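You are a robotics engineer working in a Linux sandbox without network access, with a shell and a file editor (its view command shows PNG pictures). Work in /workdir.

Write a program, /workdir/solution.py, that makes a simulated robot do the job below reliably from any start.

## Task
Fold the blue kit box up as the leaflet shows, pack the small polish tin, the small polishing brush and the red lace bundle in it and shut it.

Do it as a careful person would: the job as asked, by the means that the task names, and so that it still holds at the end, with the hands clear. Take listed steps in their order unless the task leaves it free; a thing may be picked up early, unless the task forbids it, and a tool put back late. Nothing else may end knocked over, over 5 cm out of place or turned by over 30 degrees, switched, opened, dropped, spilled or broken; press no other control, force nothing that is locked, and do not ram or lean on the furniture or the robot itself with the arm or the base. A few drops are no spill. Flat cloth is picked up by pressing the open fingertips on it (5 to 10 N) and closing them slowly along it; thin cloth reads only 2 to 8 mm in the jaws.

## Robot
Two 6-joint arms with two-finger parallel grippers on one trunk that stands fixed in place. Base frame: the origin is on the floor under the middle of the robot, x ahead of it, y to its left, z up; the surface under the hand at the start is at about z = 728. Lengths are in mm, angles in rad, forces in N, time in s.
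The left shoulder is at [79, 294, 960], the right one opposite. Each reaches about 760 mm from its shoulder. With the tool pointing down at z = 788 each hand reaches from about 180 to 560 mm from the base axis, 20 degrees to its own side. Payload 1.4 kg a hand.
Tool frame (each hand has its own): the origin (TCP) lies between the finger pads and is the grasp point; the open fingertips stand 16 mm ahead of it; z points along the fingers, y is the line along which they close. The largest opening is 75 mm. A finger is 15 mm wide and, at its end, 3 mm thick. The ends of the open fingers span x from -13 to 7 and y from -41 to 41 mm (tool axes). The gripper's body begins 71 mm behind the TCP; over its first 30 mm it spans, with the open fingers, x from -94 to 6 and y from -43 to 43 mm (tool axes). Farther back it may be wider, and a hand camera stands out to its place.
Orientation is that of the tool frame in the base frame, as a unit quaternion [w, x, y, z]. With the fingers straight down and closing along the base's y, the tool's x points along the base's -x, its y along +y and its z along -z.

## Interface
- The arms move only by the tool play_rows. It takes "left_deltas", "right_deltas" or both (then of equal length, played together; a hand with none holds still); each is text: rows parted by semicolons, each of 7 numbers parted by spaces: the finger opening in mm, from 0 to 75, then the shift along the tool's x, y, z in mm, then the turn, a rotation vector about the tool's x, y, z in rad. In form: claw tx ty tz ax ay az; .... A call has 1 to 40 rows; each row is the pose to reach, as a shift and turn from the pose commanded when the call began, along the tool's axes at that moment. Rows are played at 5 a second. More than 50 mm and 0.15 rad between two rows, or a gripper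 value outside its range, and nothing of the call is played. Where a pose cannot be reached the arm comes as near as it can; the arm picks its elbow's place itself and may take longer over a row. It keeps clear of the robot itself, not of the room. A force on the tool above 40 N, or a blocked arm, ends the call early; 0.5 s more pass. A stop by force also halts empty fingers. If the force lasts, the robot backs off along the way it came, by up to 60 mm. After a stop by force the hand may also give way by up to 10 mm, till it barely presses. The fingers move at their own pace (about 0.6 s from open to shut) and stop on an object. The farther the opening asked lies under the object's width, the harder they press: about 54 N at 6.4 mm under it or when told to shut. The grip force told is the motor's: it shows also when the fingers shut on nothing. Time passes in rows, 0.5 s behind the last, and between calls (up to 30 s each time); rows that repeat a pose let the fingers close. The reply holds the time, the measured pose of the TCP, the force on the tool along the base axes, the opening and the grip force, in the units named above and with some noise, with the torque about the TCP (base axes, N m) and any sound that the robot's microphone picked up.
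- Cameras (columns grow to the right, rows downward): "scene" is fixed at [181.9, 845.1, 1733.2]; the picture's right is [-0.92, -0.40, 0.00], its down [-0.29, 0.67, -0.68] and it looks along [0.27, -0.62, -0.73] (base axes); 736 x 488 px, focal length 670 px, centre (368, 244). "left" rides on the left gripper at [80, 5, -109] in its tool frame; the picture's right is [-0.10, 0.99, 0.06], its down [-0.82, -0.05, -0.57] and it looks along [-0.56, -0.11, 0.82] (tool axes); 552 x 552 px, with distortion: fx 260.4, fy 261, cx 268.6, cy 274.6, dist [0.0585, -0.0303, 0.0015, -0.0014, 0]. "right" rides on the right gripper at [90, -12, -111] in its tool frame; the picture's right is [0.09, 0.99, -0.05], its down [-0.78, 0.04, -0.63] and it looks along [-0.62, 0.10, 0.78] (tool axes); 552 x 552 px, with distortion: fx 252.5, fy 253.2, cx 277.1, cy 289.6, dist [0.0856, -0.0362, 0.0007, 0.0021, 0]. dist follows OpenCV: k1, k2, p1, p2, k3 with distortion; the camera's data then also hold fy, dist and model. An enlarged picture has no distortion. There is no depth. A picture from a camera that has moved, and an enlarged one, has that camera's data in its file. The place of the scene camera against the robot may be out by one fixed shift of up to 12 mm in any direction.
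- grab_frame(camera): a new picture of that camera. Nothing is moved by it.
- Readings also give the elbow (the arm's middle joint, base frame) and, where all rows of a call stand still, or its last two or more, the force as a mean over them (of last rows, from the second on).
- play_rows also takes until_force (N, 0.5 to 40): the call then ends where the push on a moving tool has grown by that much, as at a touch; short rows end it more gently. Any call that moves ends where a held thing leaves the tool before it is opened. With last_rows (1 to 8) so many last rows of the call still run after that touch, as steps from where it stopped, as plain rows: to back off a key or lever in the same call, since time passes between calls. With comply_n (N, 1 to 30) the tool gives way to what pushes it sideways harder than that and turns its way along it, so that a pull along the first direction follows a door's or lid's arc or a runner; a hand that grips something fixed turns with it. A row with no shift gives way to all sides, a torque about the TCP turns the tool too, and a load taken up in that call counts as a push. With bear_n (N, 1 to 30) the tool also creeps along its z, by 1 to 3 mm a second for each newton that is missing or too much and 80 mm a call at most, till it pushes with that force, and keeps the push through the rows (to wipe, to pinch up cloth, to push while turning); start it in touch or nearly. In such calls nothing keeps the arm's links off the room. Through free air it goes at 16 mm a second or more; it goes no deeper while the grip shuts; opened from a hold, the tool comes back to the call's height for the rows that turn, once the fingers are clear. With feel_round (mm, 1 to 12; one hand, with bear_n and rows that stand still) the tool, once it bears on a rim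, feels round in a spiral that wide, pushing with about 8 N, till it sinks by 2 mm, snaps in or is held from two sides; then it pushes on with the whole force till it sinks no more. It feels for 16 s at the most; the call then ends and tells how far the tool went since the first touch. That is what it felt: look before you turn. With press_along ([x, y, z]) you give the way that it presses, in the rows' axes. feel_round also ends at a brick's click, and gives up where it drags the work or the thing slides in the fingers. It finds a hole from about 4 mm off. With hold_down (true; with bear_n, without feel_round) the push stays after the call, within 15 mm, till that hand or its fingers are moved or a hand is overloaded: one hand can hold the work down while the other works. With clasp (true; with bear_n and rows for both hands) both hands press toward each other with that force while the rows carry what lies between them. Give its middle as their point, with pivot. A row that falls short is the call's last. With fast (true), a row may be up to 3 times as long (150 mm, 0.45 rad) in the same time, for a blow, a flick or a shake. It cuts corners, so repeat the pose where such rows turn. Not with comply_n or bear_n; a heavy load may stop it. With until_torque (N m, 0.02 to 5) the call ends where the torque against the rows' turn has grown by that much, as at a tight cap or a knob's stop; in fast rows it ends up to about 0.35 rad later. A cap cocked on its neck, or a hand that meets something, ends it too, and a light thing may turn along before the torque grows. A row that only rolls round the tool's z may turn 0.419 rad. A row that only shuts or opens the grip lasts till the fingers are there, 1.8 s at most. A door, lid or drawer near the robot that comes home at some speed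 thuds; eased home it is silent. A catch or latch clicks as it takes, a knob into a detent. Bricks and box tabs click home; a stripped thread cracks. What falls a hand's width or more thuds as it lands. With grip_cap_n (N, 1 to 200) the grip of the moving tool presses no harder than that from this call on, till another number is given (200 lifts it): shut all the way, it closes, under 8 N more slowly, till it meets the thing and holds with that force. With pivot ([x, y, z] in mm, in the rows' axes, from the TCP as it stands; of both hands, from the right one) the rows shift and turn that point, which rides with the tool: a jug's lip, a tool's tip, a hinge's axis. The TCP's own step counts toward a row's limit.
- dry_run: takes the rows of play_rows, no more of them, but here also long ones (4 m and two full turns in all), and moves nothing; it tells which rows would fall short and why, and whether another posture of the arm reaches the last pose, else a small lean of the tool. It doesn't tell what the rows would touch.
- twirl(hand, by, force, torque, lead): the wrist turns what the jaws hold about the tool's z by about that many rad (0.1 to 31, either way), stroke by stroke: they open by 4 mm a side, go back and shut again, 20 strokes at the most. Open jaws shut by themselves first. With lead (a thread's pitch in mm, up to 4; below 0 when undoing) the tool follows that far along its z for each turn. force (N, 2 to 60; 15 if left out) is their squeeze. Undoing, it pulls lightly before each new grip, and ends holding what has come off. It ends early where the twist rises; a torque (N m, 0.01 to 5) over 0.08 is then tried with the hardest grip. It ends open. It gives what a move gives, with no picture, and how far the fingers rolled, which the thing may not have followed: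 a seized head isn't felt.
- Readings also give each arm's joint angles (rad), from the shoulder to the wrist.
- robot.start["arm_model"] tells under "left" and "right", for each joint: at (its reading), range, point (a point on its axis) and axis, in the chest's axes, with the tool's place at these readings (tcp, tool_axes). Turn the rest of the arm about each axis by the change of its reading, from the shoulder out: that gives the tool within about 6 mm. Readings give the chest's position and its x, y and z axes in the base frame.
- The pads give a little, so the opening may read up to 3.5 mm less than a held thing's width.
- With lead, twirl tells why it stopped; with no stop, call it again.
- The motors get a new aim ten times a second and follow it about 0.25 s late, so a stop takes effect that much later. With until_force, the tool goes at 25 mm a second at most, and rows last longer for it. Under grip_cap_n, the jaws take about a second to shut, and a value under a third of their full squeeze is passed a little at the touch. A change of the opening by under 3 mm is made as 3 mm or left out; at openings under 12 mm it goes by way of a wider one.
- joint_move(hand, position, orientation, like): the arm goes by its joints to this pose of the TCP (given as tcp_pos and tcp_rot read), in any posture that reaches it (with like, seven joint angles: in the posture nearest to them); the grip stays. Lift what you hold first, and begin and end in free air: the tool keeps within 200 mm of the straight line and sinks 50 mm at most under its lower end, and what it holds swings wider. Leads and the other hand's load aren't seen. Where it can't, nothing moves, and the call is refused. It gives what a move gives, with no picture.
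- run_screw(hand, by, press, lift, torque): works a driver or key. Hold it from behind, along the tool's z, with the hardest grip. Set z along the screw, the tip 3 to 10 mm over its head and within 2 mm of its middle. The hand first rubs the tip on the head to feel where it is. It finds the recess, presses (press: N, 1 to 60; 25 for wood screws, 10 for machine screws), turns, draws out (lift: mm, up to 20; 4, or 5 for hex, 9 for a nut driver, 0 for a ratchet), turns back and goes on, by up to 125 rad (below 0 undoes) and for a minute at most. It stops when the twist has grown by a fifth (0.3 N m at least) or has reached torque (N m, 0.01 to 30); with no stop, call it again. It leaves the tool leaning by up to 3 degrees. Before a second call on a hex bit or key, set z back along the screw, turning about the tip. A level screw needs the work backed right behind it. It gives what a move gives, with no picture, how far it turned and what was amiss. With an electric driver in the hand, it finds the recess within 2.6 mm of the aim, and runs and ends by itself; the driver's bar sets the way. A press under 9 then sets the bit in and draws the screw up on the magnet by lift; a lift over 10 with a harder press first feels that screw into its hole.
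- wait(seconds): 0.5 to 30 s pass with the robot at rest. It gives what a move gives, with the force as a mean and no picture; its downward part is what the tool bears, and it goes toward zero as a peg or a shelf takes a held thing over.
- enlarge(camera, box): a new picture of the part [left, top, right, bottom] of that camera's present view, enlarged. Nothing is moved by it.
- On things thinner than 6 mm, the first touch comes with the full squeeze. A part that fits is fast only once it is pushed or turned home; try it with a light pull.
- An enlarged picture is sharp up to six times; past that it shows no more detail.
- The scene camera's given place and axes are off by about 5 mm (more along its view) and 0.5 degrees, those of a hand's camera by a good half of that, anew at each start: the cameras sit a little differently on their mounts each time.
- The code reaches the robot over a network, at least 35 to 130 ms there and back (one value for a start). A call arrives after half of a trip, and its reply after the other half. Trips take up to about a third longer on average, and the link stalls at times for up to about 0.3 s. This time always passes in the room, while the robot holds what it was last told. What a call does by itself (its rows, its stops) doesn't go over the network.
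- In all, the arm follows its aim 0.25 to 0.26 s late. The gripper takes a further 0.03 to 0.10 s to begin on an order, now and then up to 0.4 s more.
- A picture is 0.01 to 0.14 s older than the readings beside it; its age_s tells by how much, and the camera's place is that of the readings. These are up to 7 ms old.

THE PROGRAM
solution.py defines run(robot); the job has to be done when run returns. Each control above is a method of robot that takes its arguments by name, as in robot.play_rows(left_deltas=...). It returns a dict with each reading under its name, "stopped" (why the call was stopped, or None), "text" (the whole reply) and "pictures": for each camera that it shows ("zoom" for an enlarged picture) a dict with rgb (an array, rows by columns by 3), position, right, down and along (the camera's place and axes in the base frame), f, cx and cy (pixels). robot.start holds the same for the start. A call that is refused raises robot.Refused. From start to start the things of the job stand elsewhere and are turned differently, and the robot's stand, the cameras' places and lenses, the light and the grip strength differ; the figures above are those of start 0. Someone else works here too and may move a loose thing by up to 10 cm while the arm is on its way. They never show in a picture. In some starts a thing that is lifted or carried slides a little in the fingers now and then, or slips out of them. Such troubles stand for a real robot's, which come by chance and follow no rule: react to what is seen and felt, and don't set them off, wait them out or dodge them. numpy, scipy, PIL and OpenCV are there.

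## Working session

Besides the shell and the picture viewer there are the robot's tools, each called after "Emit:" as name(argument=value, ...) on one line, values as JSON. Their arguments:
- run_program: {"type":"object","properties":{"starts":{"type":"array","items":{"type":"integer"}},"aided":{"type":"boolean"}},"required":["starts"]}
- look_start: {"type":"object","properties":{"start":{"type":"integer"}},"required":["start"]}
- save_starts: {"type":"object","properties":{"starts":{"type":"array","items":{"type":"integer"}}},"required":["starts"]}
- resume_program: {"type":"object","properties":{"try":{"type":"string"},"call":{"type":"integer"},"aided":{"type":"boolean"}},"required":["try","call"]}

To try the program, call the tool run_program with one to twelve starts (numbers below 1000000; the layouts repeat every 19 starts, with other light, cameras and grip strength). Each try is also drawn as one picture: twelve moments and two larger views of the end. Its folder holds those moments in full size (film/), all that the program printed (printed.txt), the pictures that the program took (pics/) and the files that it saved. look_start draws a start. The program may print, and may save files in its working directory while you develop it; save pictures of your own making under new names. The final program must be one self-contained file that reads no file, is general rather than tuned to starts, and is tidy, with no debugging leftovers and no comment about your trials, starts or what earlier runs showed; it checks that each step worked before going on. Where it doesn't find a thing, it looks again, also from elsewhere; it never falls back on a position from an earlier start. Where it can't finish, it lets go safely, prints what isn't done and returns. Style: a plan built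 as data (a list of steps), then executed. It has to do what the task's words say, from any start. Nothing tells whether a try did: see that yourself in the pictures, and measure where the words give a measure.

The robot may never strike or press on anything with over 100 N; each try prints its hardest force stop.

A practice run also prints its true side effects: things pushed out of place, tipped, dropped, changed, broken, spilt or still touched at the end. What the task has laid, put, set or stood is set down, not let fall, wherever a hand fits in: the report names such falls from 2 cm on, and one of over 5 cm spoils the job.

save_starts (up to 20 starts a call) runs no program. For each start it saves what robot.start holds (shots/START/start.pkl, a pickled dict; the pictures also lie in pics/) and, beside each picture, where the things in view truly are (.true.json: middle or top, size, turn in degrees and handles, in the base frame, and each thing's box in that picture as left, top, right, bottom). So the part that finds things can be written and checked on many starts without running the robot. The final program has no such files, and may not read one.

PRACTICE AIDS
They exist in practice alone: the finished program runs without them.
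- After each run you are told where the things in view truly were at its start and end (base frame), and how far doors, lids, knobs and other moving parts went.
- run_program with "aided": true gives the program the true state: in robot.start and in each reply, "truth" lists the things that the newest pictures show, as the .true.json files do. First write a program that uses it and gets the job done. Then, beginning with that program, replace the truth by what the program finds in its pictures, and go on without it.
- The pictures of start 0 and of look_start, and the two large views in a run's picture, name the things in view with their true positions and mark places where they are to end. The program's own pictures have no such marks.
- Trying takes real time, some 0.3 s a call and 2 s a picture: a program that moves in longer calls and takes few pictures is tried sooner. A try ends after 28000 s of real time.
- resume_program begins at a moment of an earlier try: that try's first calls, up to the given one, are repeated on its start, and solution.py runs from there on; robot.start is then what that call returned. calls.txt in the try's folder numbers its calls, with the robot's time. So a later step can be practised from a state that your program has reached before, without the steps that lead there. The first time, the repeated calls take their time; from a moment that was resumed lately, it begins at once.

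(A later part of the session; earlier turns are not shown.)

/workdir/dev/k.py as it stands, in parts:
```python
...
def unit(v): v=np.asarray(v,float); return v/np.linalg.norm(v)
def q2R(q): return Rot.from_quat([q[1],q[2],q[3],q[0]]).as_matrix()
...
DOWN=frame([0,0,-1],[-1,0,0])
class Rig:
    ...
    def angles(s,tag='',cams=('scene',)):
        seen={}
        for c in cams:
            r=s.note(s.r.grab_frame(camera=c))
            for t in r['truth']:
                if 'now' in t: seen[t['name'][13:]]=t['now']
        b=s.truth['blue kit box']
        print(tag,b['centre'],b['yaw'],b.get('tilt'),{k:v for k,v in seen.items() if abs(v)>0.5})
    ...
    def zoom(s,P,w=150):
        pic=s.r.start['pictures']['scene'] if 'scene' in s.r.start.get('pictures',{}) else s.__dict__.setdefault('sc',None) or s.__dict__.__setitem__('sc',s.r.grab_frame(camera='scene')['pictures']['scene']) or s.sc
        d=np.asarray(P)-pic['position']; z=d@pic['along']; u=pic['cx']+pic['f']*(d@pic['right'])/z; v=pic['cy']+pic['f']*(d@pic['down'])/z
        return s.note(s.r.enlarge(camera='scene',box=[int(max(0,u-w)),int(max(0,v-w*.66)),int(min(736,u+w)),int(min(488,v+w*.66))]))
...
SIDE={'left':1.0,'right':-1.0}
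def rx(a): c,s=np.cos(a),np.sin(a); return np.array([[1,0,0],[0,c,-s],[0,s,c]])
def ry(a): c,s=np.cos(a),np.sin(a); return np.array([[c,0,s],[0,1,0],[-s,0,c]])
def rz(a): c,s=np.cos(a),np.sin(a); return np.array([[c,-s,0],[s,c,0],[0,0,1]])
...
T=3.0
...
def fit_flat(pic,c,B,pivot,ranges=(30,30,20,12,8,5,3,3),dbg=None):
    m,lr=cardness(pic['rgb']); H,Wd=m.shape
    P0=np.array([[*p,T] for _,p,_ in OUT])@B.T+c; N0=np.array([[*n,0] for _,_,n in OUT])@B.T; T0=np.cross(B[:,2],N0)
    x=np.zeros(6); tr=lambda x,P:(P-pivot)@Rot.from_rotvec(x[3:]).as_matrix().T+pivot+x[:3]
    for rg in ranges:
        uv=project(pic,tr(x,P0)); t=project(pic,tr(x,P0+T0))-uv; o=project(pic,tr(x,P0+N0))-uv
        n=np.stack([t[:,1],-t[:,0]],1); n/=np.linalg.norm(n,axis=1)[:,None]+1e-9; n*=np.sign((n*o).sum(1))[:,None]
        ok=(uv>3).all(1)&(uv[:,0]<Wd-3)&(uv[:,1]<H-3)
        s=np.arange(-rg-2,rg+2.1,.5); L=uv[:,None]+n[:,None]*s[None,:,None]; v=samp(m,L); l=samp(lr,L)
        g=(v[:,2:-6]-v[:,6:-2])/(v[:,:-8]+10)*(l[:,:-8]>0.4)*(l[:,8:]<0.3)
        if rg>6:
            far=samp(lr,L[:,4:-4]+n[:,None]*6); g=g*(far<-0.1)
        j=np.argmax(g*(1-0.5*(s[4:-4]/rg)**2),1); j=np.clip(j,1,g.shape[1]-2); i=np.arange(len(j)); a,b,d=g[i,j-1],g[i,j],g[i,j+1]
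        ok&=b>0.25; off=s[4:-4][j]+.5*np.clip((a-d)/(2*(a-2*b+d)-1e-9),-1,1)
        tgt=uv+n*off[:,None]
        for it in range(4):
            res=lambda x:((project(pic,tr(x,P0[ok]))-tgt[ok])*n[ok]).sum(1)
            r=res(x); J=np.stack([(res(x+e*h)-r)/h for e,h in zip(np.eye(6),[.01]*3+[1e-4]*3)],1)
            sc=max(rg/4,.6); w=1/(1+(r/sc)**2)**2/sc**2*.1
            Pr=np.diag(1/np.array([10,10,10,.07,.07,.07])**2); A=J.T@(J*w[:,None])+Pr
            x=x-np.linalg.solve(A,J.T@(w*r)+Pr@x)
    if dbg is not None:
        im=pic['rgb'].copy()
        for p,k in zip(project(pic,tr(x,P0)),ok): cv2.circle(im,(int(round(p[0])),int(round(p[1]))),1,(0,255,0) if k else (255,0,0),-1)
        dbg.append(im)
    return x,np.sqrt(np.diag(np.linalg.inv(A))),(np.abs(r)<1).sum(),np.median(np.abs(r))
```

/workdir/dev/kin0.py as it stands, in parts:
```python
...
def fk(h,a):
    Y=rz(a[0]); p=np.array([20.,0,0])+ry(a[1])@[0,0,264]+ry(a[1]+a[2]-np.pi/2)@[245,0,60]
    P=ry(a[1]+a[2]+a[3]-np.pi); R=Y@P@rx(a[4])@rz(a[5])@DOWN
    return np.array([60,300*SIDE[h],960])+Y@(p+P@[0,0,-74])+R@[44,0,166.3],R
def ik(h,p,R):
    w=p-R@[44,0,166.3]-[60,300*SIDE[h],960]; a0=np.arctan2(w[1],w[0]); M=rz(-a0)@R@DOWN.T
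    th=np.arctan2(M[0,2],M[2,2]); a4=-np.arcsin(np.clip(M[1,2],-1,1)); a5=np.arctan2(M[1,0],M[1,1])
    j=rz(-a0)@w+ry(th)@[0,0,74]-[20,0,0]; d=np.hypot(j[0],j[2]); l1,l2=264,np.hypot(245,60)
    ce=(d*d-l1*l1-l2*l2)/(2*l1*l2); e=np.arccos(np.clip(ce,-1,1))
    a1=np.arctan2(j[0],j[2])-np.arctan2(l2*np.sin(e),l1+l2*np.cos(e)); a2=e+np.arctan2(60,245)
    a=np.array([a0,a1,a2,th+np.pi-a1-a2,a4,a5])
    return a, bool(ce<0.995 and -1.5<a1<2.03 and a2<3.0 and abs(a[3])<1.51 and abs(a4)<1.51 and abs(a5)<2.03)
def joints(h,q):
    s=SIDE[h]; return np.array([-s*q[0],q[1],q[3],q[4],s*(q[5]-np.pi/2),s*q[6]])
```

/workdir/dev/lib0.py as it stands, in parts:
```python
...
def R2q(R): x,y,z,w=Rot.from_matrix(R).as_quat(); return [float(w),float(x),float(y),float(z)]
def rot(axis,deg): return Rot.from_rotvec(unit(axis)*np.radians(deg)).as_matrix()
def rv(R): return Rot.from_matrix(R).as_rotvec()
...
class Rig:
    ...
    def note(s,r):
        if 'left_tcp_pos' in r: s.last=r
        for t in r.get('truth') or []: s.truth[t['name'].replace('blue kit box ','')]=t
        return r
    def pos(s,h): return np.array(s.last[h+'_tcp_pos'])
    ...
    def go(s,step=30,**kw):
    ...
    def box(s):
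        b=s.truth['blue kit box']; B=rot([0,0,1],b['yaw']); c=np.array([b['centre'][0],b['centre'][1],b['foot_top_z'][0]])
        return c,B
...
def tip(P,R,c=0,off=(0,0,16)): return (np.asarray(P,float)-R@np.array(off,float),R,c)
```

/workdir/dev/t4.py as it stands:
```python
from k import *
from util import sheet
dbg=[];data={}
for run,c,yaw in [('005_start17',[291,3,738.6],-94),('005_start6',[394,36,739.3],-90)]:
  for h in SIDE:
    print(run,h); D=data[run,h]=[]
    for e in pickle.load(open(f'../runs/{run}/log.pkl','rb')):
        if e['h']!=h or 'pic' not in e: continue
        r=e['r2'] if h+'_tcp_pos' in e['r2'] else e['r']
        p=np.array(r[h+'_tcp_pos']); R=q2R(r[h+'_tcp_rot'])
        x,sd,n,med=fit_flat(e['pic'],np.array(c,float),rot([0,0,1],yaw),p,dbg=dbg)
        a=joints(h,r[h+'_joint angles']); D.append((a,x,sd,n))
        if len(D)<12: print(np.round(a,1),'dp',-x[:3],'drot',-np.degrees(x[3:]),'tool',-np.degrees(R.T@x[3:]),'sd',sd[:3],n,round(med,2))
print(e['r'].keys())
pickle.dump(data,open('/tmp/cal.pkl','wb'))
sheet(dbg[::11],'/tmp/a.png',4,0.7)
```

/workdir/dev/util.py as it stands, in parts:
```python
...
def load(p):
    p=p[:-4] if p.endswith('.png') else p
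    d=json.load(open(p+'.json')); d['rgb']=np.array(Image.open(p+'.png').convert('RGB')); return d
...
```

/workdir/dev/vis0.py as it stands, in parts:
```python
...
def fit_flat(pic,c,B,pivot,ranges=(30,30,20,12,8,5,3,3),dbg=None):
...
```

View /tmp/a.png

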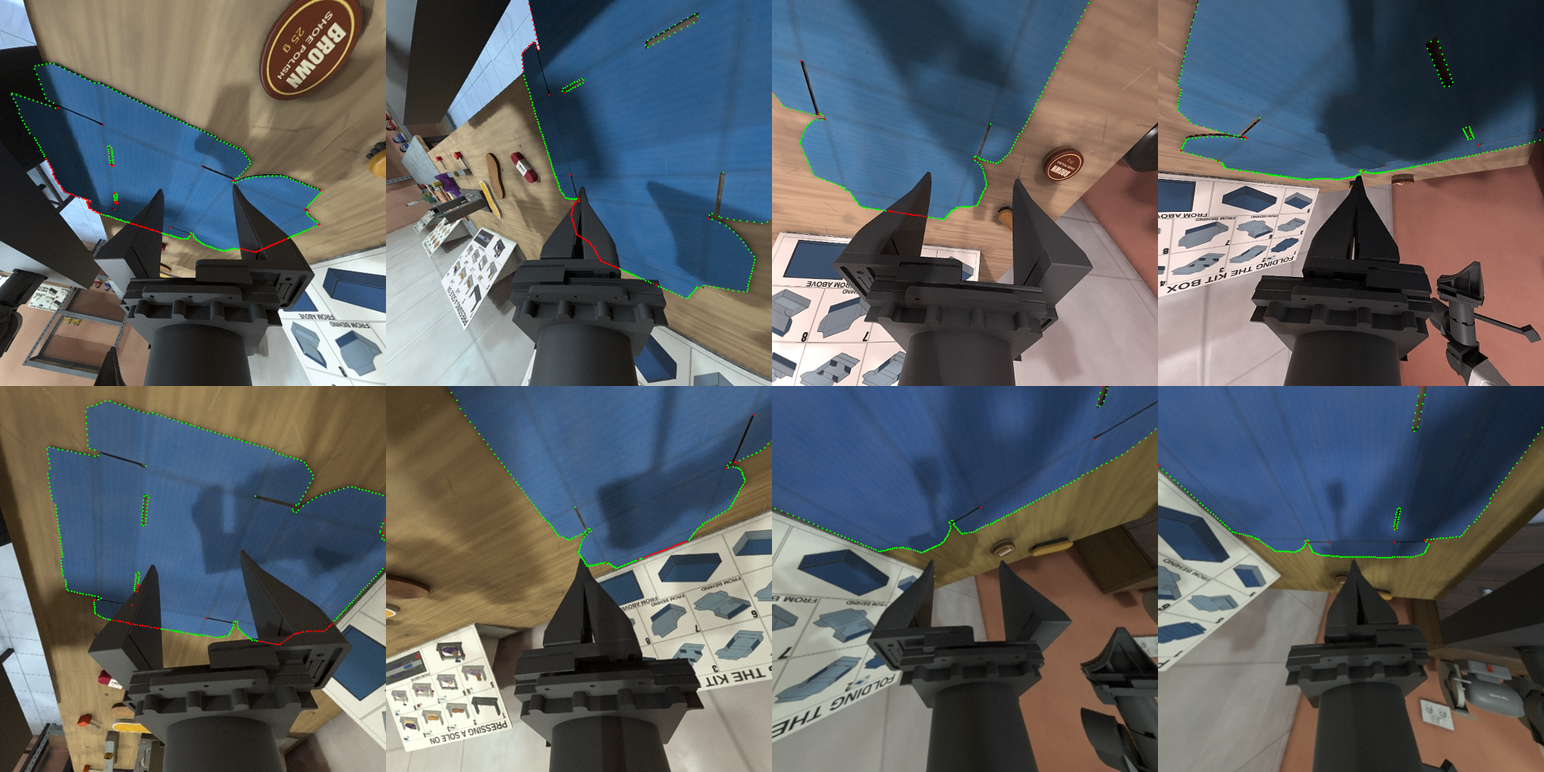

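```bash
cd /workdir/dev; sed -i 's/return x,np.sqrt(np.diag(np.linalg.inv(A))),/return x,A-Pr,/' vis0.py; cat lib0.py kin0.py vis0.py > k.py; sed -i 's/if len(D)<12/if 0/; s/D.append((a,x,sd,n))/D.append((a,x,sd,ik(h,*e["cmd"][:2])[0]-a))/' t4.py; python3 t4.py >/dev/null; cat > t5.py <<'EOF'
from k import *
np.set_printoptions(precision=1,linewidth=220)
data=pickle.load(open('/tmp/cal.pkl','rb'))
def chain(h,a):
    Y=rz(a[0]); b=np.array([60,300*SIDE[h],960.]); p1=b+Y@[20,0,0]; p2=p1+Y@ry(a[1])@[0,0,264]; p3=p2+Y@ry(a[1]+a[2]-np.pi/2)@[245,0,60]
    P=Y@ry(a[1]+a[2]+a[3]-np.pi); w=p3+P@[0,0,-74]; R=P@rx(a[4])@rz(a[5])@DOWN
    return np.array([b,p1,p2,p3,w,w]),np.array([[0,0,1],Y[:,1],Y[:,1],Y[:,1],P[:,0],-R[:,2]]),w+R@[44,0,166.3],R
def feats(h,a,e,kinds):
    P,A,p,R=chain(h,a); J=np.r_[np.cross(A,p-P).T,A.T]
    ms=[(1,1.47,(P[1]+P[2])/2),(2,.98,(P[2]+P[3])/2),(3,.47,P[3]*.3+.7*P[4]+A[4]*50),(4,.4,P[4]),(5,.7,P[4]+R@[10,0,85])]
    tau=np.array([sum(m*np.cross((c-P[j])/1000,[0,0,-9.81])@A[j] for l,m,c in ms if l>=j) for j in range(6)])
    F={'off':(J,[.03]*6),'base':(np.r_[np.c_[np.eye(3),np.cross(np.eye(3),p-P[0]).T],np.c_[np.zeros((3,3)),np.eye(3)]],[10,10,10,.01,.01,.01]),
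       'shift':(np.eye(6)[:,:3],[10]*3),
       'cam':(np.block([[R,np.cross(R.T,R@[-85,0,110]).T],[np.zeros((3,3)),R]]),[2,2,2,.005,.005,.005]),
       'tool':(np.block([[R,np.zeros((3,3))],[np.zeros((3,3)),R]]),[10,10,10,.03,.03,.03]),
       'sag':(J*tau,[.003,.003,.003,.02,.02,.05]),'gain':(J*(a-[-.6*SIDE[h],.6,1.6,.5,0,0]),[.02]*6),
       'lash':(J*np.sign(e),[.005]*6),'glash':(J*np.tanh(tau*20),[.005]*6),
       'sin':(np.c_[J*np.sin(a),J*np.cos(a)],[.02]*12),'sin2':(np.c_[J*np.sin(2*a),J*np.cos(2*a)],[.01]*12),
       'len':(np.r_[np.array([unit(P[2]-P[1]),unit(P[3]-P[2]),unit(P[4]-P[3])]).T,np.zeros((3,3))],[2]*3)}
    return np.concatenate([F[k][0] for k in kinds],1),np.concatenate([F[k][1] for k in kinds])
for kinds in (['off','shift','cam'],['off','base','cam'],['off','shift','tool'],['off','shift','cam','sag'],['off','shift','cam','gain'],['off','shift','cam','lash'],['off','shift','cam','glash'],['off','shift','cam','sag','gain'],['off','shift','cam','sag','sin'],['off','shift','cam','sag','gain','lash'],['off','shift','cam','sag','gain','glash'],['off','shift','cam','sag','gain','len'],['off','base','tool','sag','gain'],['off','shift','cam','sag','sin','sin2'],['off','shift','cam','sag','gain','lash','glash']):
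    out=[]
    for (run,h),D in data.items():
        Fs=[feats(h,a,e,kinds)[0] for a,x,A,e in D]; pr=feats(h,D[0][0],D[0][3],kinds)[1]
        Ws=[np.linalg.inv(np.linalg.inv(A+1e-9*np.eye(6))+np.diag([.3,.3,.3,.002,.002,.002])**2) for a,x,A,e in D]
        Hs=[F.T@W@F for F,W in zip(Fs,Ws)]; gs=[F.T@W@-d[1] for F,W,d in zip(Fs,Ws,D)]
        H=sum(Hs)+np.diag(pr**-2.); G=sum(gs); res=np.array([F@np.linalg.solve(H-Hi,G-gi)+d[1] for F,Hi,gi,d in zip(Fs,Hs,gs,D)])
        out.append('%.1fmm %.2fd %.1f'%(np.sqrt((res[:,:3]**2).sum(1).mean()),np.degrees(np.sqrt((res[:,3:]**2).sum(1).mean())),np.mean([r@W@r for r,W in zip(res,Ws)])))
        if len(kinds)==7: th=np.linalg.solve(H,G); print(run,h); th=np.where(pr<1,th*1e3,th); print(' off',th[:6],'sh',th[6:9],'cam',th[9:15],'\n sag',th[15:21],'gain',th[21:27],'lash',th[27:33],'gl',th[33:])
    print(' | '.join(out),kinds)
EOF
python3 t5.py
```

```text
4.7mm 1.34d 180.0 | 2.6mm 1.00d 68.9 | 2.2mm 0.57d 23.8 | 2.1mm 0.50d 21.8 ['off', 'shift', 'cam']
4.7mm 1.32d 185.2 | 2.7mm 1.02d 73.6 | 1.6mm 0.38d 15.2 | 2.0mm 0.52d 20.6 ['off', 'base', 'cam']
4.7mm 1.35d 181.2 | 2.6mm 1.00d 69.7 | 2.2mm 0.57d 24.0 | 2.1mm 0.50d 21.9 ['off', 'shift', 'tool']
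4.7mm 1.22d 188.4 | 2.8mm 0.93d 78.0 | 2.2mm 0.55d 24.2 | 1.9mm 0.47d 19.4 ['off', 'shift', 'cam', 'sag']
4.6mm 1.15d 173.5 | 2.6mm 0.70d 68.0 | 2.2mm 0.56d 23.1 | 1.9mm 0.40d 19.2 ['off', 'shift', 'cam', 'gain']
4.4mm 1.06d 150.0 | 2.7mm 0.74d 58.3 | 2.3mm 0.51d 28.1 | 2.2mm 0.47d 23.4 ['off', 'shift', 'cam', 'lash']
4.8mm 1.34d 190.0 | 2.7mm 0.92d 67.5 | 2.2mm 0.56d 24.5 | 2.0mm 0.52d 23.2 ['off', 'shift', 'cam', 'glash']
5.2mm 1.22d 225.3 | 2.7mm 0.73d 75.4 | 2.2mm 0.56d 23.9 | 1.8mm 0.39d 18.7 ['off', 'shift', 'cam', 'sag', 'gain']
5.3mm 1.27d 243.2 | 3.2mm 0.80d 93.6 | 2.2mm 0.55d 25.1 | 1.8mm 0.43d 18.6 ['off', 'shift', 'cam', 'sag', 'sin']
4.8mm 1.12d 187.4 | 2.7mm 0.68d 61.4 | 2.1mm 0.52d 25.6 | 1.6mm 0.38d 13.9 ['off', 'shift', 'cam', 'sag', 'gain', 'lash']
5.3mm 1.27d 244.4 | 2.7mm 0.74d 74.6 | 2.2mm 0.57d 25.1 | 1.8mm 0.42d 18.7 ['off', 'shift', 'cam', 'sag', 'gain', 'glash']
5.2mm 1.21d 230.5 | 2.8mm 0.72d 79.1 | 2.1mm 0.55d 23.6 | 1.8mm 0.39d 19.3 ['off', 'shift', 'cam', 'sag', 'gain', 'len']
5.2mm 1.24d 232.8 | 2.8mm 0.75d 81.0 | 1.5mm 0.30d 13.7 | 1.8mm 0.40d 18.6 ['off', 'base', 'tool', 'sag', 'gain']
5.4mm 1.29d 251.1 | 2.6mm 0.66d 58.1 | 2.2mm 0.56d 26.9 | 1.7mm 0.44d 18.3 ['off', 'shift', 'cam', 'sag', 'sin', 'sin2']
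005_start17 left
 off [  6.3  -9.3 -14.2  47.2 -47.1 -41.8] sh [ 9.1  5.1 -3.4] cam [  2.   -0.5   3.3 -19.2   3.4   1.5] 
 sag [  0.    0.9   1.3   0.7  82.2 -48.4] gain [-10.2   7.4   5.4 -14.1  19.5   0.8] lash [-1.3 -0.1  1.5 -7.  -4.  -7.9] gl [ 0.  -0.3 -0.4 -1.7  0.3 -9.2]
005_start17 right
 off [-14.7  34.3   1.7 -23.7  17.7  -3.7] sh [-4.5 -1.1  2.4] cam [ 0.3  4.2 -0.3  2.1  2.8 -3.3] 
 sag [  0.   -2.1  -2.5  22.2  12.4 -33.2] gain [-16.8  16.4   8.2  19.8  -4.9 -16.8] lash [-2.   2.3  0.2 -5.6 -1.9 -3.2] gl [ 0.   1.   0.  -0.7  3.7 -6.4]
005_start6 left
 off [  3.7   6.2  21.5 -54.3  18.5 -52.6] sh [-6.9 -2.5  1.3] cam [ 0.7 -0.8 -1.8  0.4  2.9  2.1] 
 sag [  0.   -1.2  -0.2   7.6   0.4 -21.6] gain [-6.8  1.5 -7.9 -3.7 -4.6 -4.5] lash [-1.1 -0.7  1.3  0.2 -1.  -2. ] gl [ 0.   0.2  0.6  1.4 -0.9 -3.6]
005_start6 right
 off [ 12.1  -9.3  14.4 -27.7 -29.8  12.7] sh [0.2 1.3 0.2] cam [-2.  -2.1 -0.6  4.3 -2.4  1.3] 
 sag [  0.   -0.1   0.8   4.  -26.6 -10.5] gain [-15.2   5.   -3.4  -6.4  -9.7  -3.3] lash [-2.1 -1.5 -0.4 -0.8 -3.2 -0.3] gl [ 0.  -0.3  0.4  2.5  4.9 -2.3]
5.0mm 1.16d 201.9 | 2.7mm 0.68d 59.2 | 2.2mm 0.53d 27.1 | 1.6mm 0.38d 13.0 ['off', 'shift', 'cam', 'sag', 'gain', 'lash', 'glash']
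```

```bash
cd /workdir/dev; python3 - <<'EOF'
src=open('t5.py').read().split('for kinds in')[0]
exec(src)
for key in [('005_start17','left')]:
  h=key[1]; rows=[]
  for a,x,A,e in data[key]:
    J=feats(h,a,e,['off'])[0]; tau=np.diag(np.linalg.solve(J,feats(h,a,e,['sag'])[0]))
    d=np.linalg.solve(J,-x)*1e3
    rows.append(np.r_[a,tau[3:]*10,e[[0,3,4,5]]*1e3,d,d[1:4].sum()])
  rows=np.array(rows); 
  print('a(6) tau456*10 e1456 d(6) pitch')
  for r in rows[np.argsort(rows[:,7])]: print(' '.join('%4.1f'%v for v in r[:6]),'|',' '.join('%4.1f'%v for v in r[6:9]),'|',' '.join('%3.0f'%v for v in r[9:13]),'|',' '.join('%4.0f'%v for v in r[13:]))
EOF
```

```text
a(6) tau456*10 e1456 d(6) pitch
-0.9  0.5  1.9  0.3  0.4  0.5 |  8.4 -1.8  0.1 |  -3 -37  20 -35 |   29   29  -20   46  -44  -47   55
-0.8  0.6  1.6  0.5  0.4  0.5 |  8.7 -1.6  0.0 |  -7  -4  17   9 |   24   31  -24   52  -42  -55   59
-0.8  0.4  2.0  0.7  0.3  1.0 |  4.1 -1.1  0.0 |  -7  14  23  44 |   30   28  -18   23  -42  -79   33
-0.8  0.6  1.5  0.8  0.2  0.6 |  5.7 -0.8  0.0 |  -3   2  14 -33 |   23   29  -24   50  -38  -38   55
-0.7  0.6  1.8  0.3  0.1  0.3 |  8.5 -0.6  0.0 |   7  23  14  26 |   19   29  -27   47  -42  -65   50
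-0.7  0.3  2.6 -0.5  0.2  1.2 | 12.4 -0.3 -0.4 |  10 -43 -21  30 |   29   37  -31   59  -46  -74   65
-1.1  0.5  2.0  0.3  0.0 -0.3 |  7.8 -0.3  0.1 |  -0  -8   9 -21 |   35   25   -5   40  -38  -57   59
-0.7  0.8  1.4  0.9  0.1  1.2 |  2.7  0.2 -0.0 |  -7  33  19  34 |   22   30  -36   38  -32  -64   32
-0.8  0.5  1.8  0.4 -0.0  0.5 |  8.5  0.5 -0.2 |  -3  -9  31  12 |   25   31  -26   58  -46  -55   64
-0.6  0.5  1.8  0.7 -0.2 -0.6 |  3.5  0.8 -0.1 |  -1  -8 -13 -21 |   26   26  -27   47  -21  -51   47
-0.8  0.9  1.2  1.3 -0.1  0.4 | -2.0  0.9 -0.0 |   3  38   2  20 |   18   29  -36   44  -18  -55   37
-1.0  1.0  0.9  1.2 -0.2 -0.2 |  2.2  0.9 -0.1 |  -4  91  11  15 |   25   18   -6    7  -17  -57   19
-0.8  1.1  0.6  1.2 -0.2 -0.4 |  3.9  1.0 -0.1 |  -5  43  11 -15 |   17   32  -38   35   -9  -32   29
-0.8  0.6  1.6  0.6 -0.3 -0.4 |  6.9  1.4 -0.1 |  -5 -40 -26 -18 |   18   17  -44   49   -6  -37   22
-0.6  0.5  1.7  0.7 -0.3 -0.4 |  5.1  1.6 -0.1 |  -2  68 -36 -13 |   24   26  -25   28  -12  -52   29
-0.6  0.2  2.5  0.0 -0.3  0.3 |  8.3  1.7 -0.3 |   3 -69 -26  27 |   29   36  -29   73  -29  -75   81
-0.5  0.1  2.3  0.2 -0.3  0.1 |  8.7  1.8 -0.2 |   2  39 -19 -35 |   25   33  -27   30  -29  -45   37
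-0.7  0.7  1.6  0.9 -0.2  1.1 |  1.2  1.9 -0.0 |   8  38 -31  21 |   17   28  -35   48  -13  -60   41
-0.4  0.8  1.2  1.0 -0.4  0.0 |  3.6  2.2 -0.3 |  -5  78 -44 -27 |   17   36  -47   40  -14  -36   29
-0.6  0.6  1.5  0.8 -0.4  0.3 |  3.9  2.4 -0.3 |  -3 -17 -19  27 |   23   37  -39   71  -25  -64   68
-0.7  0.5  1.8  0.5 -0.5  0.1 |  7.1  2.5 -0.3 |   8  18 -32 -31 |   20   29  -29   57  -23  -55   57
-0.6  0.7  1.5  0.8 -0.5  0.4 |  3.5  3.2 -0.4 |   3  38 -46  -2 |   18   27  -33   54   -7  -55   48
```

```bash
cd /workdir/dev; cat > mv1.py <<'EOF'
KP=np.array([80,80,80,10,10,10.])
UP=np.array([6.5,21,10,13,10,11.])*1e-3; DN=np.array([5.5,21,17,13,11,11.])*1e-3
def chain(h,a):
    Y=rz(a[0]); b=np.array([60,300*SIDE[h],960.]); p1=b+Y@[20,0,0]; p2=p1+Y@ry(a[1])@[0,0,264]; p3=p2+Y@ry(a[1]+a[2]-np.pi/2)@[245,0,60]
    P=Y@ry(a[1]+a[2]+a[3]-np.pi); w=p3+P@[0,0,-74]; R=P@rx(a[4])@rz(a[5])@DOWN
    return np.array([b,p1,p2,p3,w,w]),np.array([[0,0,1],Y[:,1],Y[:,1],Y[:,1],P[:,0],-R[:,2]]),w+R@[44,0,166.3],R
class Rig2(Rig):
    def __init__(s,robot):
        Rig.__init__(s,robot); s.off={h:(np.zeros(3),np.eye(3)) for h in SIDE}
        s.des={h:[*s.cmd[h],np.zeros(3)] for h in SIDE}; s.s={h:np.zeros(6) for h in SIDE}
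    def q(s,h): return joints(h,s.last[h+'_joint angles'])
    def true(s,h): return s.pos(h)+s.off[h][0],s.off[h][1]@s.R(h)
    def tipw(s,h): p,R=s.true(h); return p+R@[0,0,16]
    def mv(s,step=20,hold=2,turn=.08,**kw):
        paths={h:[[np.asarray(w[0])-s.off[h][0],s.off[h][1].T@w[1],w[2],np.asarray(w[3],float) if len(w)>3 else np.zeros(3)] for w in kw.pop(h)] for h in SIDE if h in kw}
        n=max(len(p) for p in paths.values()); rows={h:[] for h in paths}; cur={h:s.des[h] for h in paths}
        for i in range(n):
            nx={h:p[min(i,len(p)-1)] for h,p in paths.items()}
            k=max(1,*[int(np.ceil(max(np.linalg.norm(nx[h][0]-cur[h][0])/step,np.linalg.norm(rv(cur[h][1].T@nx[h][1]))/turn,np.linalg.norm(nx[h][3]-cur[h][3])/2))) for h in paths])
            for h in paths:
                a,b=cur[h],nx[h]; w=rv(a[1].T@b[1])
                for j in range(1,k+1): rows[h].append([a[0]+(b[0]-a[0])*j/k,a[1]@Rot.from_rotvec(w*j/k).as_matrix(),b[2],a[3]+(b[3]-a[3])*j/k])
                cur[h]=b
        out={}
        for h in paths:
            q0=ik(h,*s.des[h][:2])[0]; out[h]=[]
            for p,R,c,F in rows[h]+[rows[h][-1]]*hold:
                q,ok=ik(h,p,R)
                if not ok: print('unreachable',h,p,np.round(q,2).tolist())
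                s.s[h]=np.clip(s.s[h]+(q-q0)/.002,-1,1); q0=q
                P,A,_,_=chain(h,q); tau=np.cross(A,p+R@[0,0,16]-P)@F/1000
                out[h].append((*fk(h,q+(UP-DN)/2+(UP+DN)/2*s.s[h]+tau/KP),c))
            s.des[h]=cur[h]
        r=s.go(step=49,**out,**kw)
        ex=[l for l in r['text'].split('\n') if not l.startswith(('left_','right_','chest','clock')) and 'allow a turn' not in l]
        if ex: print(ex)
        return r
    def rep(s,h,tag=''):
        c,B=s.box(); d=s.des[h]
        print(tag,h[0],'tip',B.T@(s.tipw(h)-c),'err',B.T@(s.pos(h)+s.R(h)@[0,0,16]-d[0]-d[1]@[0,0,16]),'dq',np.round((s.q(h)-ik(h,*d[:2])[0])*1e3).astype(int),'F',B.T@s.last[h+'_force'],'op',s.last[h+'_opening'])
    def fix(s,h):
        c,B=s.box(); r=s.note(s.r.grab_frame(camera=h)); x,A,n,med=fit_flat(r['pictures'][h],c,B,s.pos(h))
        s.off[h]=(-x[:3],Rot.from_rotvec(-x[3:]).as_matrix()); print('fix',h,-x[:3],np.degrees(-x[3:]),n,round(med,2))
def tp(P,R,c=0,F=(0,0,0),off=(0,0,16)): return (*tip(P,R,c,off),F)
EOF
cat > e3.py <<'EOF'
def run(robot):
    g=Rig2(robot); c,B=g.box(); W=lambda x,y,z: c+B@np.array([x,y,z],float)
    rng=np.random.default_rng(int(c[0])); log=[]
    park={h:(np.array([300,SIDE[h]*400,980.]),DOWN,0) for h in SIDE}
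    for h in SIDE:
        r=robot.joint_move(hand=h,position=list(park[h][0]),orientation=R2q(DOWN)); g.note(r); g.cmd[h]=[park[h][0],DOWN,75]; g.des[h]=[*g.cmd[h],np.zeros(3)]
    for h in SIDE:
        for k in range(30):
            while True:
                R=rot([0,0,1],rng.uniform(-70,70)-SIDE[h]*30)@DOWN; R=rot([1,0,0],-SIDE[h]*rng.uniform(-10,40))@rot([0,1,0],rng.uniform(-40,15))@R
                t=tip(W(rng.uniform(-100,100),rng.uniform(-30,100),rng.uniform(50,120)),R,0 if k%2 else 75)
                a,ok=ik(h,t[0],R)
                if ok and abs(a[5])<1.7 and .6<a[2]<2.4 and a[3]<1.35: break
            for j in range(2):
                if j: t=(t[0]+rng.normal(size=3)*[8,8,4],Rot.from_rotvec(rng.normal(size=3)*0.05).as_matrix()@t[1],t[2])
                q0=g.q(h); r=g.mv(**{h:[t]},hold=4)
                e=dict(h=h,cmd=g.cmd[h],des=t,q0=q0,s=g.s[h],r={k:v for k,v in r.items() if k!='pictures'}); log.append(e)
                r=robot.grab_frame(camera=h); e['pic']=dict(r['pictures'][h]); e['r2']={k:v for k,v in r.items() if k!='pictures'}
        g.mv(**{h:[park[h]]})
    pickle.dump(log,open('log.pkl','wb'))
EOF
cat lib0.py kin0.py vis0.py mv1.py e3.py > ../solution.py
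```

```text
(no output)
```

Emit:
run_program(starts=[17], aided=true)

```text
start 17: the program ran to its end; ended at 374 s after 244 calls; force stops 0; side effects: none; picture: runs/006_start17/film.png
truly, at the start (base frame, mm): blue kit box middle [291.0, 3.0, 740.0], turned -94.0 degrees; small polish tin middle [393.0, 216.0, 748.0], turned -102.0 degrees; blue kit box inside top [293.0, 3.0, 742.0], turned -94.0 degrees; small polishing brush middle [534.0, 199.0, 750.0], turned 52.0 degrees; red lace bundle middle [316.0, -231.0, 748.0], turned 26.0 degrees; blue kit box left back ear middle [387.0, 116.0, 740.0], turned to 0.0 degrees (shut 90.0, open 0.0); blue kit box left side middle [299.0, 122.0, 740.0], turned to 0.0 degrees (shut 90.0, open 0.0); blue kit box right side middle [283.0, -116.0, 740.0], turned to 0.0 degrees (shut 90.0, open 0.0); blue kit box right back ear middle [372.0, -121.0, 740.0], turned to 0.0 degrees (shut 90.0, open 0.0); blue kit box left lid wing middle [474.0, 100.0, 740.0], turned to 0.0 degrees (shut 90.0, open 0.0); blue kit box left front ear middle [207.0, 128.0, 740.0], turned to -0.0 degrees (shut 90.0, open 0.0); blue kit box right front ear middle [192.0, -110.0, 740.0], turned to -0.0 degrees (shut 90.0, open 0.0); blue kit box back wall middle [380.0, -3.0, 740.0], turned to -0.0 degrees (shut 90.0, open 0.0); blue kit box right lid wing middle [460.0, -117.0, 740.0], turned to 0.0 degrees (shut 90.0, open 0.0); blue kit box front wall middle [202.0, 9.0, 740.0], turned to -0.0 degrees (shut 90.0, open 0.0); blue kit box wall top middle [176.0, 10.0, 740.0], turned to -0.0 degrees (shut 90.0, open 0.0)
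truly, at the end (base frame, mm): blue kit box middle [291.0, 3.0, 740.0], turned -94.0 degrees; small polish tin middle [393.0, 216.0, 748.0], turned -102.0 degrees; blue kit box inside top [293.0, 3.0, 742.0], turned -94.0 degrees; small polishing brush middle [534.0, 199.0, 750.0], turned 52.0 degrees; red lace bundle middle [316.0, -231.0, 748.0], turned 26.0 degrees; shaped foam pad middle [334.0, -423.0, 744.0], turned -38.0 degrees; small white sole middle [420.0, -567.0, 744.0], turned -14.0 degrees; red lock pin middle [251.0, -618.0, 748.0], turned -72.0 degrees; blue kit box left side middle [299.0, 122.0, 740.0], turned to 0.0 degrees (shut 90.0, open 0.0); blue kit box right side middle [283.0, -116.0, 740.0], turned to 0.0 degrees (shut 90.0, open 0.0); blue kit box left front ear middle [207.0, 128.0, 740.0], turned to -0.0 degrees (shut 90.0, open 0.0); blue kit box right back ear middle [372.0, -121.0, 740.0], turned to 0.0 degrees (shut 90.0, open 0.0); blue kit box left back ear middle [387.0, 116.0, 740.0], turned to 0.0 degrees (shut 90.0, open 0.0); blue kit box right front ear middle [192.0, -110.0, 740.0], turned to -0.0 degrees (shut 90.0, open 0.0); blue kit box right lid wing middle [460.0, -117.0, 740.0], turned to 0.0 degrees (shut 90.0, open 0.0); blue kit box left lid wing middle [474.0, 100.0, 740.0], turned to 0.0 degrees (shut 90.0, open 0.0)
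truly, parts that move: blue kit box left back ear turns from 90 (shut) to 0 (open) degrees: 0 at the start, 0 to 0 on the way, 0 at the end; blue kit box left side turns from 90 (shut) to 0 (open) degrees: 0 at the start, 0 to 0 on the way, 0 at the end; blue kit box right side turns from 90 (shut) to 0 (open) degrees: 0 at the start, 0 to 0 on the way, 0 at the end; blue kit box right back ear turns from 90 (shut) to 0 (open) degrees: 0 at the start, 0 to 0 on the way, 0 at the end; blue kit box left lid wing turns from 90 (shut) to 0 (open) degrees: 0 at the start, 0 to 0 on the way, 0 at the end; blue kit box left front ear turns from 90 (shut) to 0 (open) degrees: -0 at the start, -0 to -0 on the way, -0 at the end; blue kit box right front ear turns from 90 (shut) to 0 (open) degrees: -0 at the start, -0 to -0 on the way, -0 at the end; blue kit box back wall turns from 90 (shut) to 0 (open) degrees: -0 at the start, -0 to -0 on the way, -0 at the end
```

```bash
cd /workdir/dev; cat lib0.py kin0.py vis0.py mv1.py > k.py; cat > t6.py <<'EOF'
from k import *
data={}
run,c,yaw='006_start17',[291,3,738.6],-94
log=pickle.load(open(f'../runs/{run}/log.pkl','rb'))
for h in SIDE:
    D=data[run,h]=[]; E=[];S=[];TE=[];TAU=[]
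    for e in log:
        if e['h']!=h: continue
        r=e['r2']; p=np.array(r[h+'_tcp_pos']); R=q2R(r[h+'_tcp_rot'])
        x,A,n,med=fit_flat(e['pic'],np.array(c,float),rot([0,0,1],yaw),p)
        a=joints(h,r[h+'_joint angles']); D.append((a,x,A,e['s'])); E.append(a-ik(h,*e['des'][:2])[0]); S.append(e['s']); TE.append(p-e['des'][0])
    E=np.array(E)*1e3;S=np.array(S);TE=np.array(TE)
    for j in (0,1):
        print(h,j,'tcp err rms',np.sqrt((TE[j::2]**2).mean(0)),'+',['%.1f/%.1f'%(E[j::2][S[j::2,i]>0,i].mean(),E[j::2][S[j::2,i]>0,i].std()) for i in range(6)],'-',['%.1f/%.1f'%(E[j::2][S[j::2,i]<0,i].mean(),E[j::2][S[j::2,i]<0,i].std()) for i in range(6)])
pickle.dump(data,open('/tmp/cal.pkl','wb'))
EOF
python3 t6.py; python3 t5.py
```

```text
4.7mm 1.34d 180.0 | 2.6mm 1.00d 68.9 | 2.2mm 0.57d 23.8 | 2.1mm 0.50d 21.8 ['off', 'shift', 'cam']
4.7mm 1.32d 185.2 | 2.7mm 1.02d 73.6 | 1.6mm 0.38d 15.2 | 2.0mm 0.52d 20.6 ['off', 'base', 'cam']
4.7mm 1.35d 181.2 | 2.6mm 1.00d 69.7 | 2.2mm 0.57d 24.0 | 2.1mm 0.50d 21.9 ['off', 'shift', 'tool']
4.7mm 1.22d 188.4 | 2.8mm 0.93d 78.0 | 2.2mm 0.55d 24.2 | 1.9mm 0.47d 19.4 ['off', 'shift', 'cam', 'sag']
4.6mm 1.15d 173.5 | 2.6mm 0.70d 68.0 | 2.2mm 0.56d 23.1 | 1.9mm 0.40d 19.2 ['off', 'shift', 'cam', 'gain']
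4.4mm 1.06d 150.0 | 2.7mm 0.74d 58.3 | 2.3mm 0.51d 28.1 | 2.2mm 0.47d 23.4 ['off', 'shift', 'cam', 'lash']
4.8mm 1.34d 190.0 | 2.7mm 0.92d 67.5 | 2.2mm 0.56d 24.5 | 2.0mm 0.52d 23.2 ['off', 'shift', 'cam', 'glash']
5.2mm 1.22d 225.3 | 2.7mm 0.73d 75.4 | 2.2mm 0.56d 23.9 | 1.8mm 0.39d 18.7 ['off', 'shift', 'cam', 'sag', 'gain']
5.3mm 1.27d 243.2 | 3.2mm 0.80d 93.6 | 2.2mm 0.55d 25.1 | 1.8mm 0.43d 18.6 ['off', 'shift', 'cam', 'sag', 'sin']
4.8mm 1.12d 187.4 | 2.7mm 0.68d 61.4 | 2.1mm 0.52d 25.6 | 1.6mm 0.38d 13.9 ['off', 'shift', 'cam', 'sag', 'gain', 'lash']
5.3mm 1.27d 244.4 | 2.7mm 0.74d 74.6 | 2.2mm 0.57d 25.1 | 1.8mm 0.42d 18.7 ['off', 'shift', 'cam', 'sag', 'gain', 'glash']
5.2mm 1.21d 230.5 | 2.8mm 0.72d 79.1 | 2.1mm 0.55d 23.6 | 1.8mm 0.39d 19.3 ['off', 'shift', 'cam', 'sag', 'gain', 'len']
5.2mm 1.24d 232.8 | 2.8mm 0.75d 81.0 | 1.5mm 0.30d 13.7 | 1.8mm 0.40d 18.6 ['off', 'base', 'tool', 'sag', 'gain']
5.4mm 1.29d 251.1 | 2.6mm 0.66d 58.1 | 2.2mm 0.56d 26.9 | 1.7mm 0.44d 18.3 ['off', 'shift', 'cam', 'sag', 'sin', 'sin2']
005_start17 left
 off [  6.3  -9.3 -14.2  47.2 -47.1 -41.8] sh [ 9.1  5.1 -3.4] cam [  2.   -0.5   3.3 -19.2   3.4   1.5] 
 sag [  0.    0.9   1.3   0.7  82.2 -48.4] gain [-10.2   7.4   5.4 -14.1  19.5   0.8] lash [-1.3 -0.1  1.5 -7.  -4.  -7.9] gl [ 0.  -0.3 -0.4 -1.7  0.3 -9.2]
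005_start17 right
 off [-14.7  34.3   1.7 -23.7  17.7  -3.7] sh [-4.5 -1.1  2.4] cam [ 0.3  4.2 -0.3  2.1  2.8 -3.3] 
 sag [  0.   -2.1  -2.5  22.2  12.4 -33.2] gain [-16.8  16.4   8.2  19.8  -4.9 -16.8] lash [-2.   2.3  0.2 -5.6 -1.9 -3.2] gl [ 0.   1.   0.  -0.7  3.7 -6.4]
005_start6 left
 off [  3.7   6.2  21.5 -54.3  18.5 -52.6] sh [-6.9 -2.5  1.3] cam [ 0.7 -0.8 -1.8  0.4  2.9  2.1] 
 sag [  0.   -1.2  -0.2   7.6   0.4 -21.6] gain [-6.8  1.5 -7.9 -3.7 -4.6 -4.5] lash [-1.1 -0.7  1.3  0.2 -1.  -2. ] gl [ 0.   0.2  0.6  1.4 -0.9 -3.6]
005_start6 right
 off [ 12.1  -9.3  14.4 -27.7 -29.8  12.7] sh [0.2 1.3 0.2] cam [-2.  -2.1 -0.6  4.3 -2.4  1.3] 
 sag [  0.   -0.1   0.8   4.  -26.6 -10.5] gain [-15.2   5.   -3.4  -6.4  -9.7  -3.3] lash [-2.1 -1.5 -0.4 -0.8 -3.2 -0.3] gl [ 0.  -0.3  0.4  2.5  4.9 -2.3]
5.0mm 1.16d 201.9 | 2.7mm 0.68d 59.2 | 2.2mm 0.53d 27.1 | 1.6mm 0.38d 13.0 ['off', 'shift', 'cam', 'sag', 'gain', 'lash', 'glash']Traceback (most recent call last):
  File "/workdir/dev/t6.py", line 9, in <module>
    r=e['r2']; p=np.array(r[h+'_tcp_pos']); R=q2R(r[h+'_tcp_rot'])
                          ~^^^^^^^^^^^^^^
KeyError: 'left_tcp_pos'
```

```bash
cd /workdir/dev; sed -i "s/r=e\['r2'\]/r=e['r']/" t6.py; python3 t6.py && python3 t5.py; python3 -c "
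from k import *
log=pickle.load(open('../runs/006_start17/log.pkl','rb'))
print(log[0]['r2'].keys(), log[0]['r2']['text'], log[0]['pic'].keys())
for e in log[:6]:
  h=e['h']; r=e['r']; R=q2R(r[h+'_tcp_rot']); print(R.T@(e['pic']['position']-np.array(r[h+'_tcp_pos'])), e['pic']['age_s'])
"
```

```text
left 0 tcp err rms [1.1 0.9 1.5] + ['0.7/2.2', '3.1/3.9', '-1.8/4.8', '3.2/2.9', '-1.6/2.5', '0.5/2.5'] - ['-0.4/1.5', '3.4/4.1', '-2.2/4.2', '1.3/4.3', '1.7/3.4', '-0.7/2.9']
left 1 tcp err rms [1.1 1.2 1.5] + ['-0.3/2.1', '1.6/3.6', '0.5/5.0', '2.7/4.4', '-2.3/2.6', '1.6/2.6'] - ['-0.4/2.7', '1.9/4.5', '-3.0/4.2', '-2.0/4.3', '2.6/3.3', '-0.5/3.2']
right 0 tcp err rms [1.2 1.  1.4] + ['2.6/1.8', '1.8/4.2', '0.7/4.0', '0.6/3.3', '-1.3/3.4', '-1.7/2.7'] - ['-1.6/1.2', '2.4/3.4', '-0.9/4.9', '-0.5/5.1', '-0.9/3.5', '-0.2/2.1']
right 1 tcp err rms [1.4 1.4 1.3] + ['3.3/2.5', '1.1/4.4', '-0.6/3.3', '0.4/5.1', '-0.6/2.0', '-0.2/2.6'] - ['-1.8/2.0', '3.4/2.5', '-0.9/6.9', '0.6/4.9', '-0.2/1.8', '-0.5/3.0']
1.7mm 0.52d 17.3 | 1.5mm 0.36d 11.7 ['off', 'shift', 'cam']
1.5mm 0.41d 10.6 | 1.4mm 0.29d 9.3 ['off', 'base', 'cam']
1.7mm 0.52d 17.3 | 1.5mm 0.36d 11.7 ['off', 'shift', 'tool']
1.6mm 0.46d 14.6 | 1.5mm 0.31d 10.0 ['off', 'shift', 'cam', 'sag']
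1.7mm 0.44d 14.6 | 1.5mm 0.30d 10.0 ['off', 'shift', 'cam', 'gain']
1.4mm 0.46d 11.5 | 1.1mm 0.34d 5.3 ['off', 'shift', 'cam', 'lash']
1.7mm 0.49d 17.0 | 1.5mm 0.34d 11.4 ['off', 'shift', 'cam', 'glash']
1.6mm 0.42d 13.8 | 1.4mm 0.29d 10.0 ['off', 'shift', 'cam', 'sag', 'gain']
1.6mm 0.42d 13.6 | 1.5mm 0.29d 10.3 ['off', 'shift', 'cam', 'sag', 'sin']
1.3mm 0.37d 7.4 | 1.0mm 0.26d 3.4 ['off', 'shift', 'cam', 'sag', 'gain', 'lash']
1.6mm 0.42d 13.7 | 1.4mm 0.29d 9.9 ['off', 'shift', 'cam', 'sag', 'gain', 'glash']
1.6mm 0.43d 13.5 | 1.5mm 0.29d 10.0 ['off', 'shift', 'cam', 'sag', 'gain', 'len']
1.3mm 0.29d 8.8 | 1.3mm 0.23d 8.0 ['off', 'base', 'tool', 'sag', 'gain']
1.6mm 0.43d 14.0 | 1.4mm 0.29d 9.7 ['off', 'shift', 'cam', 'sag', 'sin', 'sin2']
006_start17 left
 off [ -0.3 -17.3  -2.   36.9 -28.9 -33.1] sh [11.4  4.1 -3.1] cam [ 1.8 -0.7 -0.  -5.   1.5  1.5] 
 sag [  0.    2.3   0.4   1.7 -17.1 -18.4] gain [-11.  -18.3  -6.6  -8.7 -19.8  -1.3] lash [-2.6 -1.1  0.2 -0.5 -0.8 -0.9] gl [ 0.  -0.5 -0.1  3.7  0.4 -5.2]
006_start17 right
 off [-12.3 -17.5  12.6 -19.7  14.5  -1.8] sh [-1.3 -0.  -0.2] cam [-1.   4.1 -0.9  0.6 -0.3 -3.3] 
 sag [ 0.   1.8 -0.7  7.1  1.1 -2.3] gain [ -0.3 -11.8  -5.4  -1.7  -3.9   1.7] lash [-2.7 -1.  -0.2 -0.5 -1.4 -1.6] gl [ 0.  -0.5  0.4  7.5  0.7  1. ]
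1.3mm 0.36d 7.3 | 1.0mm 0.26d 3.4 ['off', 'shift', 'cam', 'sag', 'gain', 'lash', 'glash']
dict_keys(['stopped', 'text', 'taken', 'truth']) taken dict_keys(['position', 'right', 'down', 'along', 'f', 'cx', 'cy', 'fy', 'dist', 'model', 'age_s', 'rgb'])
[  85.9   11.9 -110.6] 0.1
[  86.1   11.9 -110.4] 0.107
[  85.7   12.2 -110.7] 0.106
[  86.1   12.2 -110.8] 0.102
[  86.    11.9 -110.6] 0.104
[  85.8   12.2 -110.9] 0.099
```

```bash
cd /workdir/dev
cat > e4.py <<'EOF'
def run(robot):
    g=Rig2(robot); c,B=g.box(); W=lambda x,y,z: c+B@np.array([x,y,z],float); V=lambda *v:B@np.array(v,float)
    RL=rot([1,0,0],-30)@DOWN
    g.mv(left=[tp(W(-10,0,50),RL)],right=[tp(W(170,0,80),rot([1,0,0],20)@DOWN,75)],hold=4); g.fix('left')
    g.mv(left=[tp(W(-10,0,3),RL),tp(W(-10,0,3),RL,0,(0,0,-6))],step=8); g.rep('left')
    g.mv(left=[tp(W(-10,0,3),RL,0,(0,0,-12))],step=8); g.rep('left')
    def arc(a,r,R,op,F,off):
        a=np.radians(a); u=np.array([np.cos(a),0,np.sin(a)]); return tp(W(*(np.array([96.5,0,0])+r*u)),R,op,V(*(-F*u)),off)
    for lean,op,F in [(10,75,3),(25,50,3),(40,50,3),(15,0,3),(25,50,6)]:
        R=rot([1,0,0],lean)@DOWN; off=(0,-op/2 if op else 3,16); print('=====',lean,op,F)
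        g.mv(right=[tp(W(160,0,60),R,op,off=off),tp(W(155,0,15),R,op,off=off)],hold=4); g.fix('right')
        g.mv(right=[tp(W(155,0,1),R,op,off=off),tp(W(155,0,1),R,op,(0,0,-2),off=off)],step=5); 
        fin=lambda: B.T@(g.true('right')[0]+g.true('right')[1]@off-c)
        print('down',fin())
        g.mv(right=[tp(W(141.5,0,1),R,op,V(-1,0,-2),off=off),tp(W(141.5,0,1),R,op,V(-F,0,-1),off=off)],step=4); print('in',fin())
        robot.enlarge(camera='right',box=[150,170,350,370])
        g.mv(right=[arc(a,45,R,op,F,off) for a in (3,10,20)],step=2); print('up',fin()); g.angles('lift'); g.zoom(W(130,0,10),50)
        g.mv(right=[tp(W(160,0,20),R,op,off=off)],step=5); g.angles('rel')
EOF
cat k.py e4.py > ../solution.py
```

```text
(no output)
```

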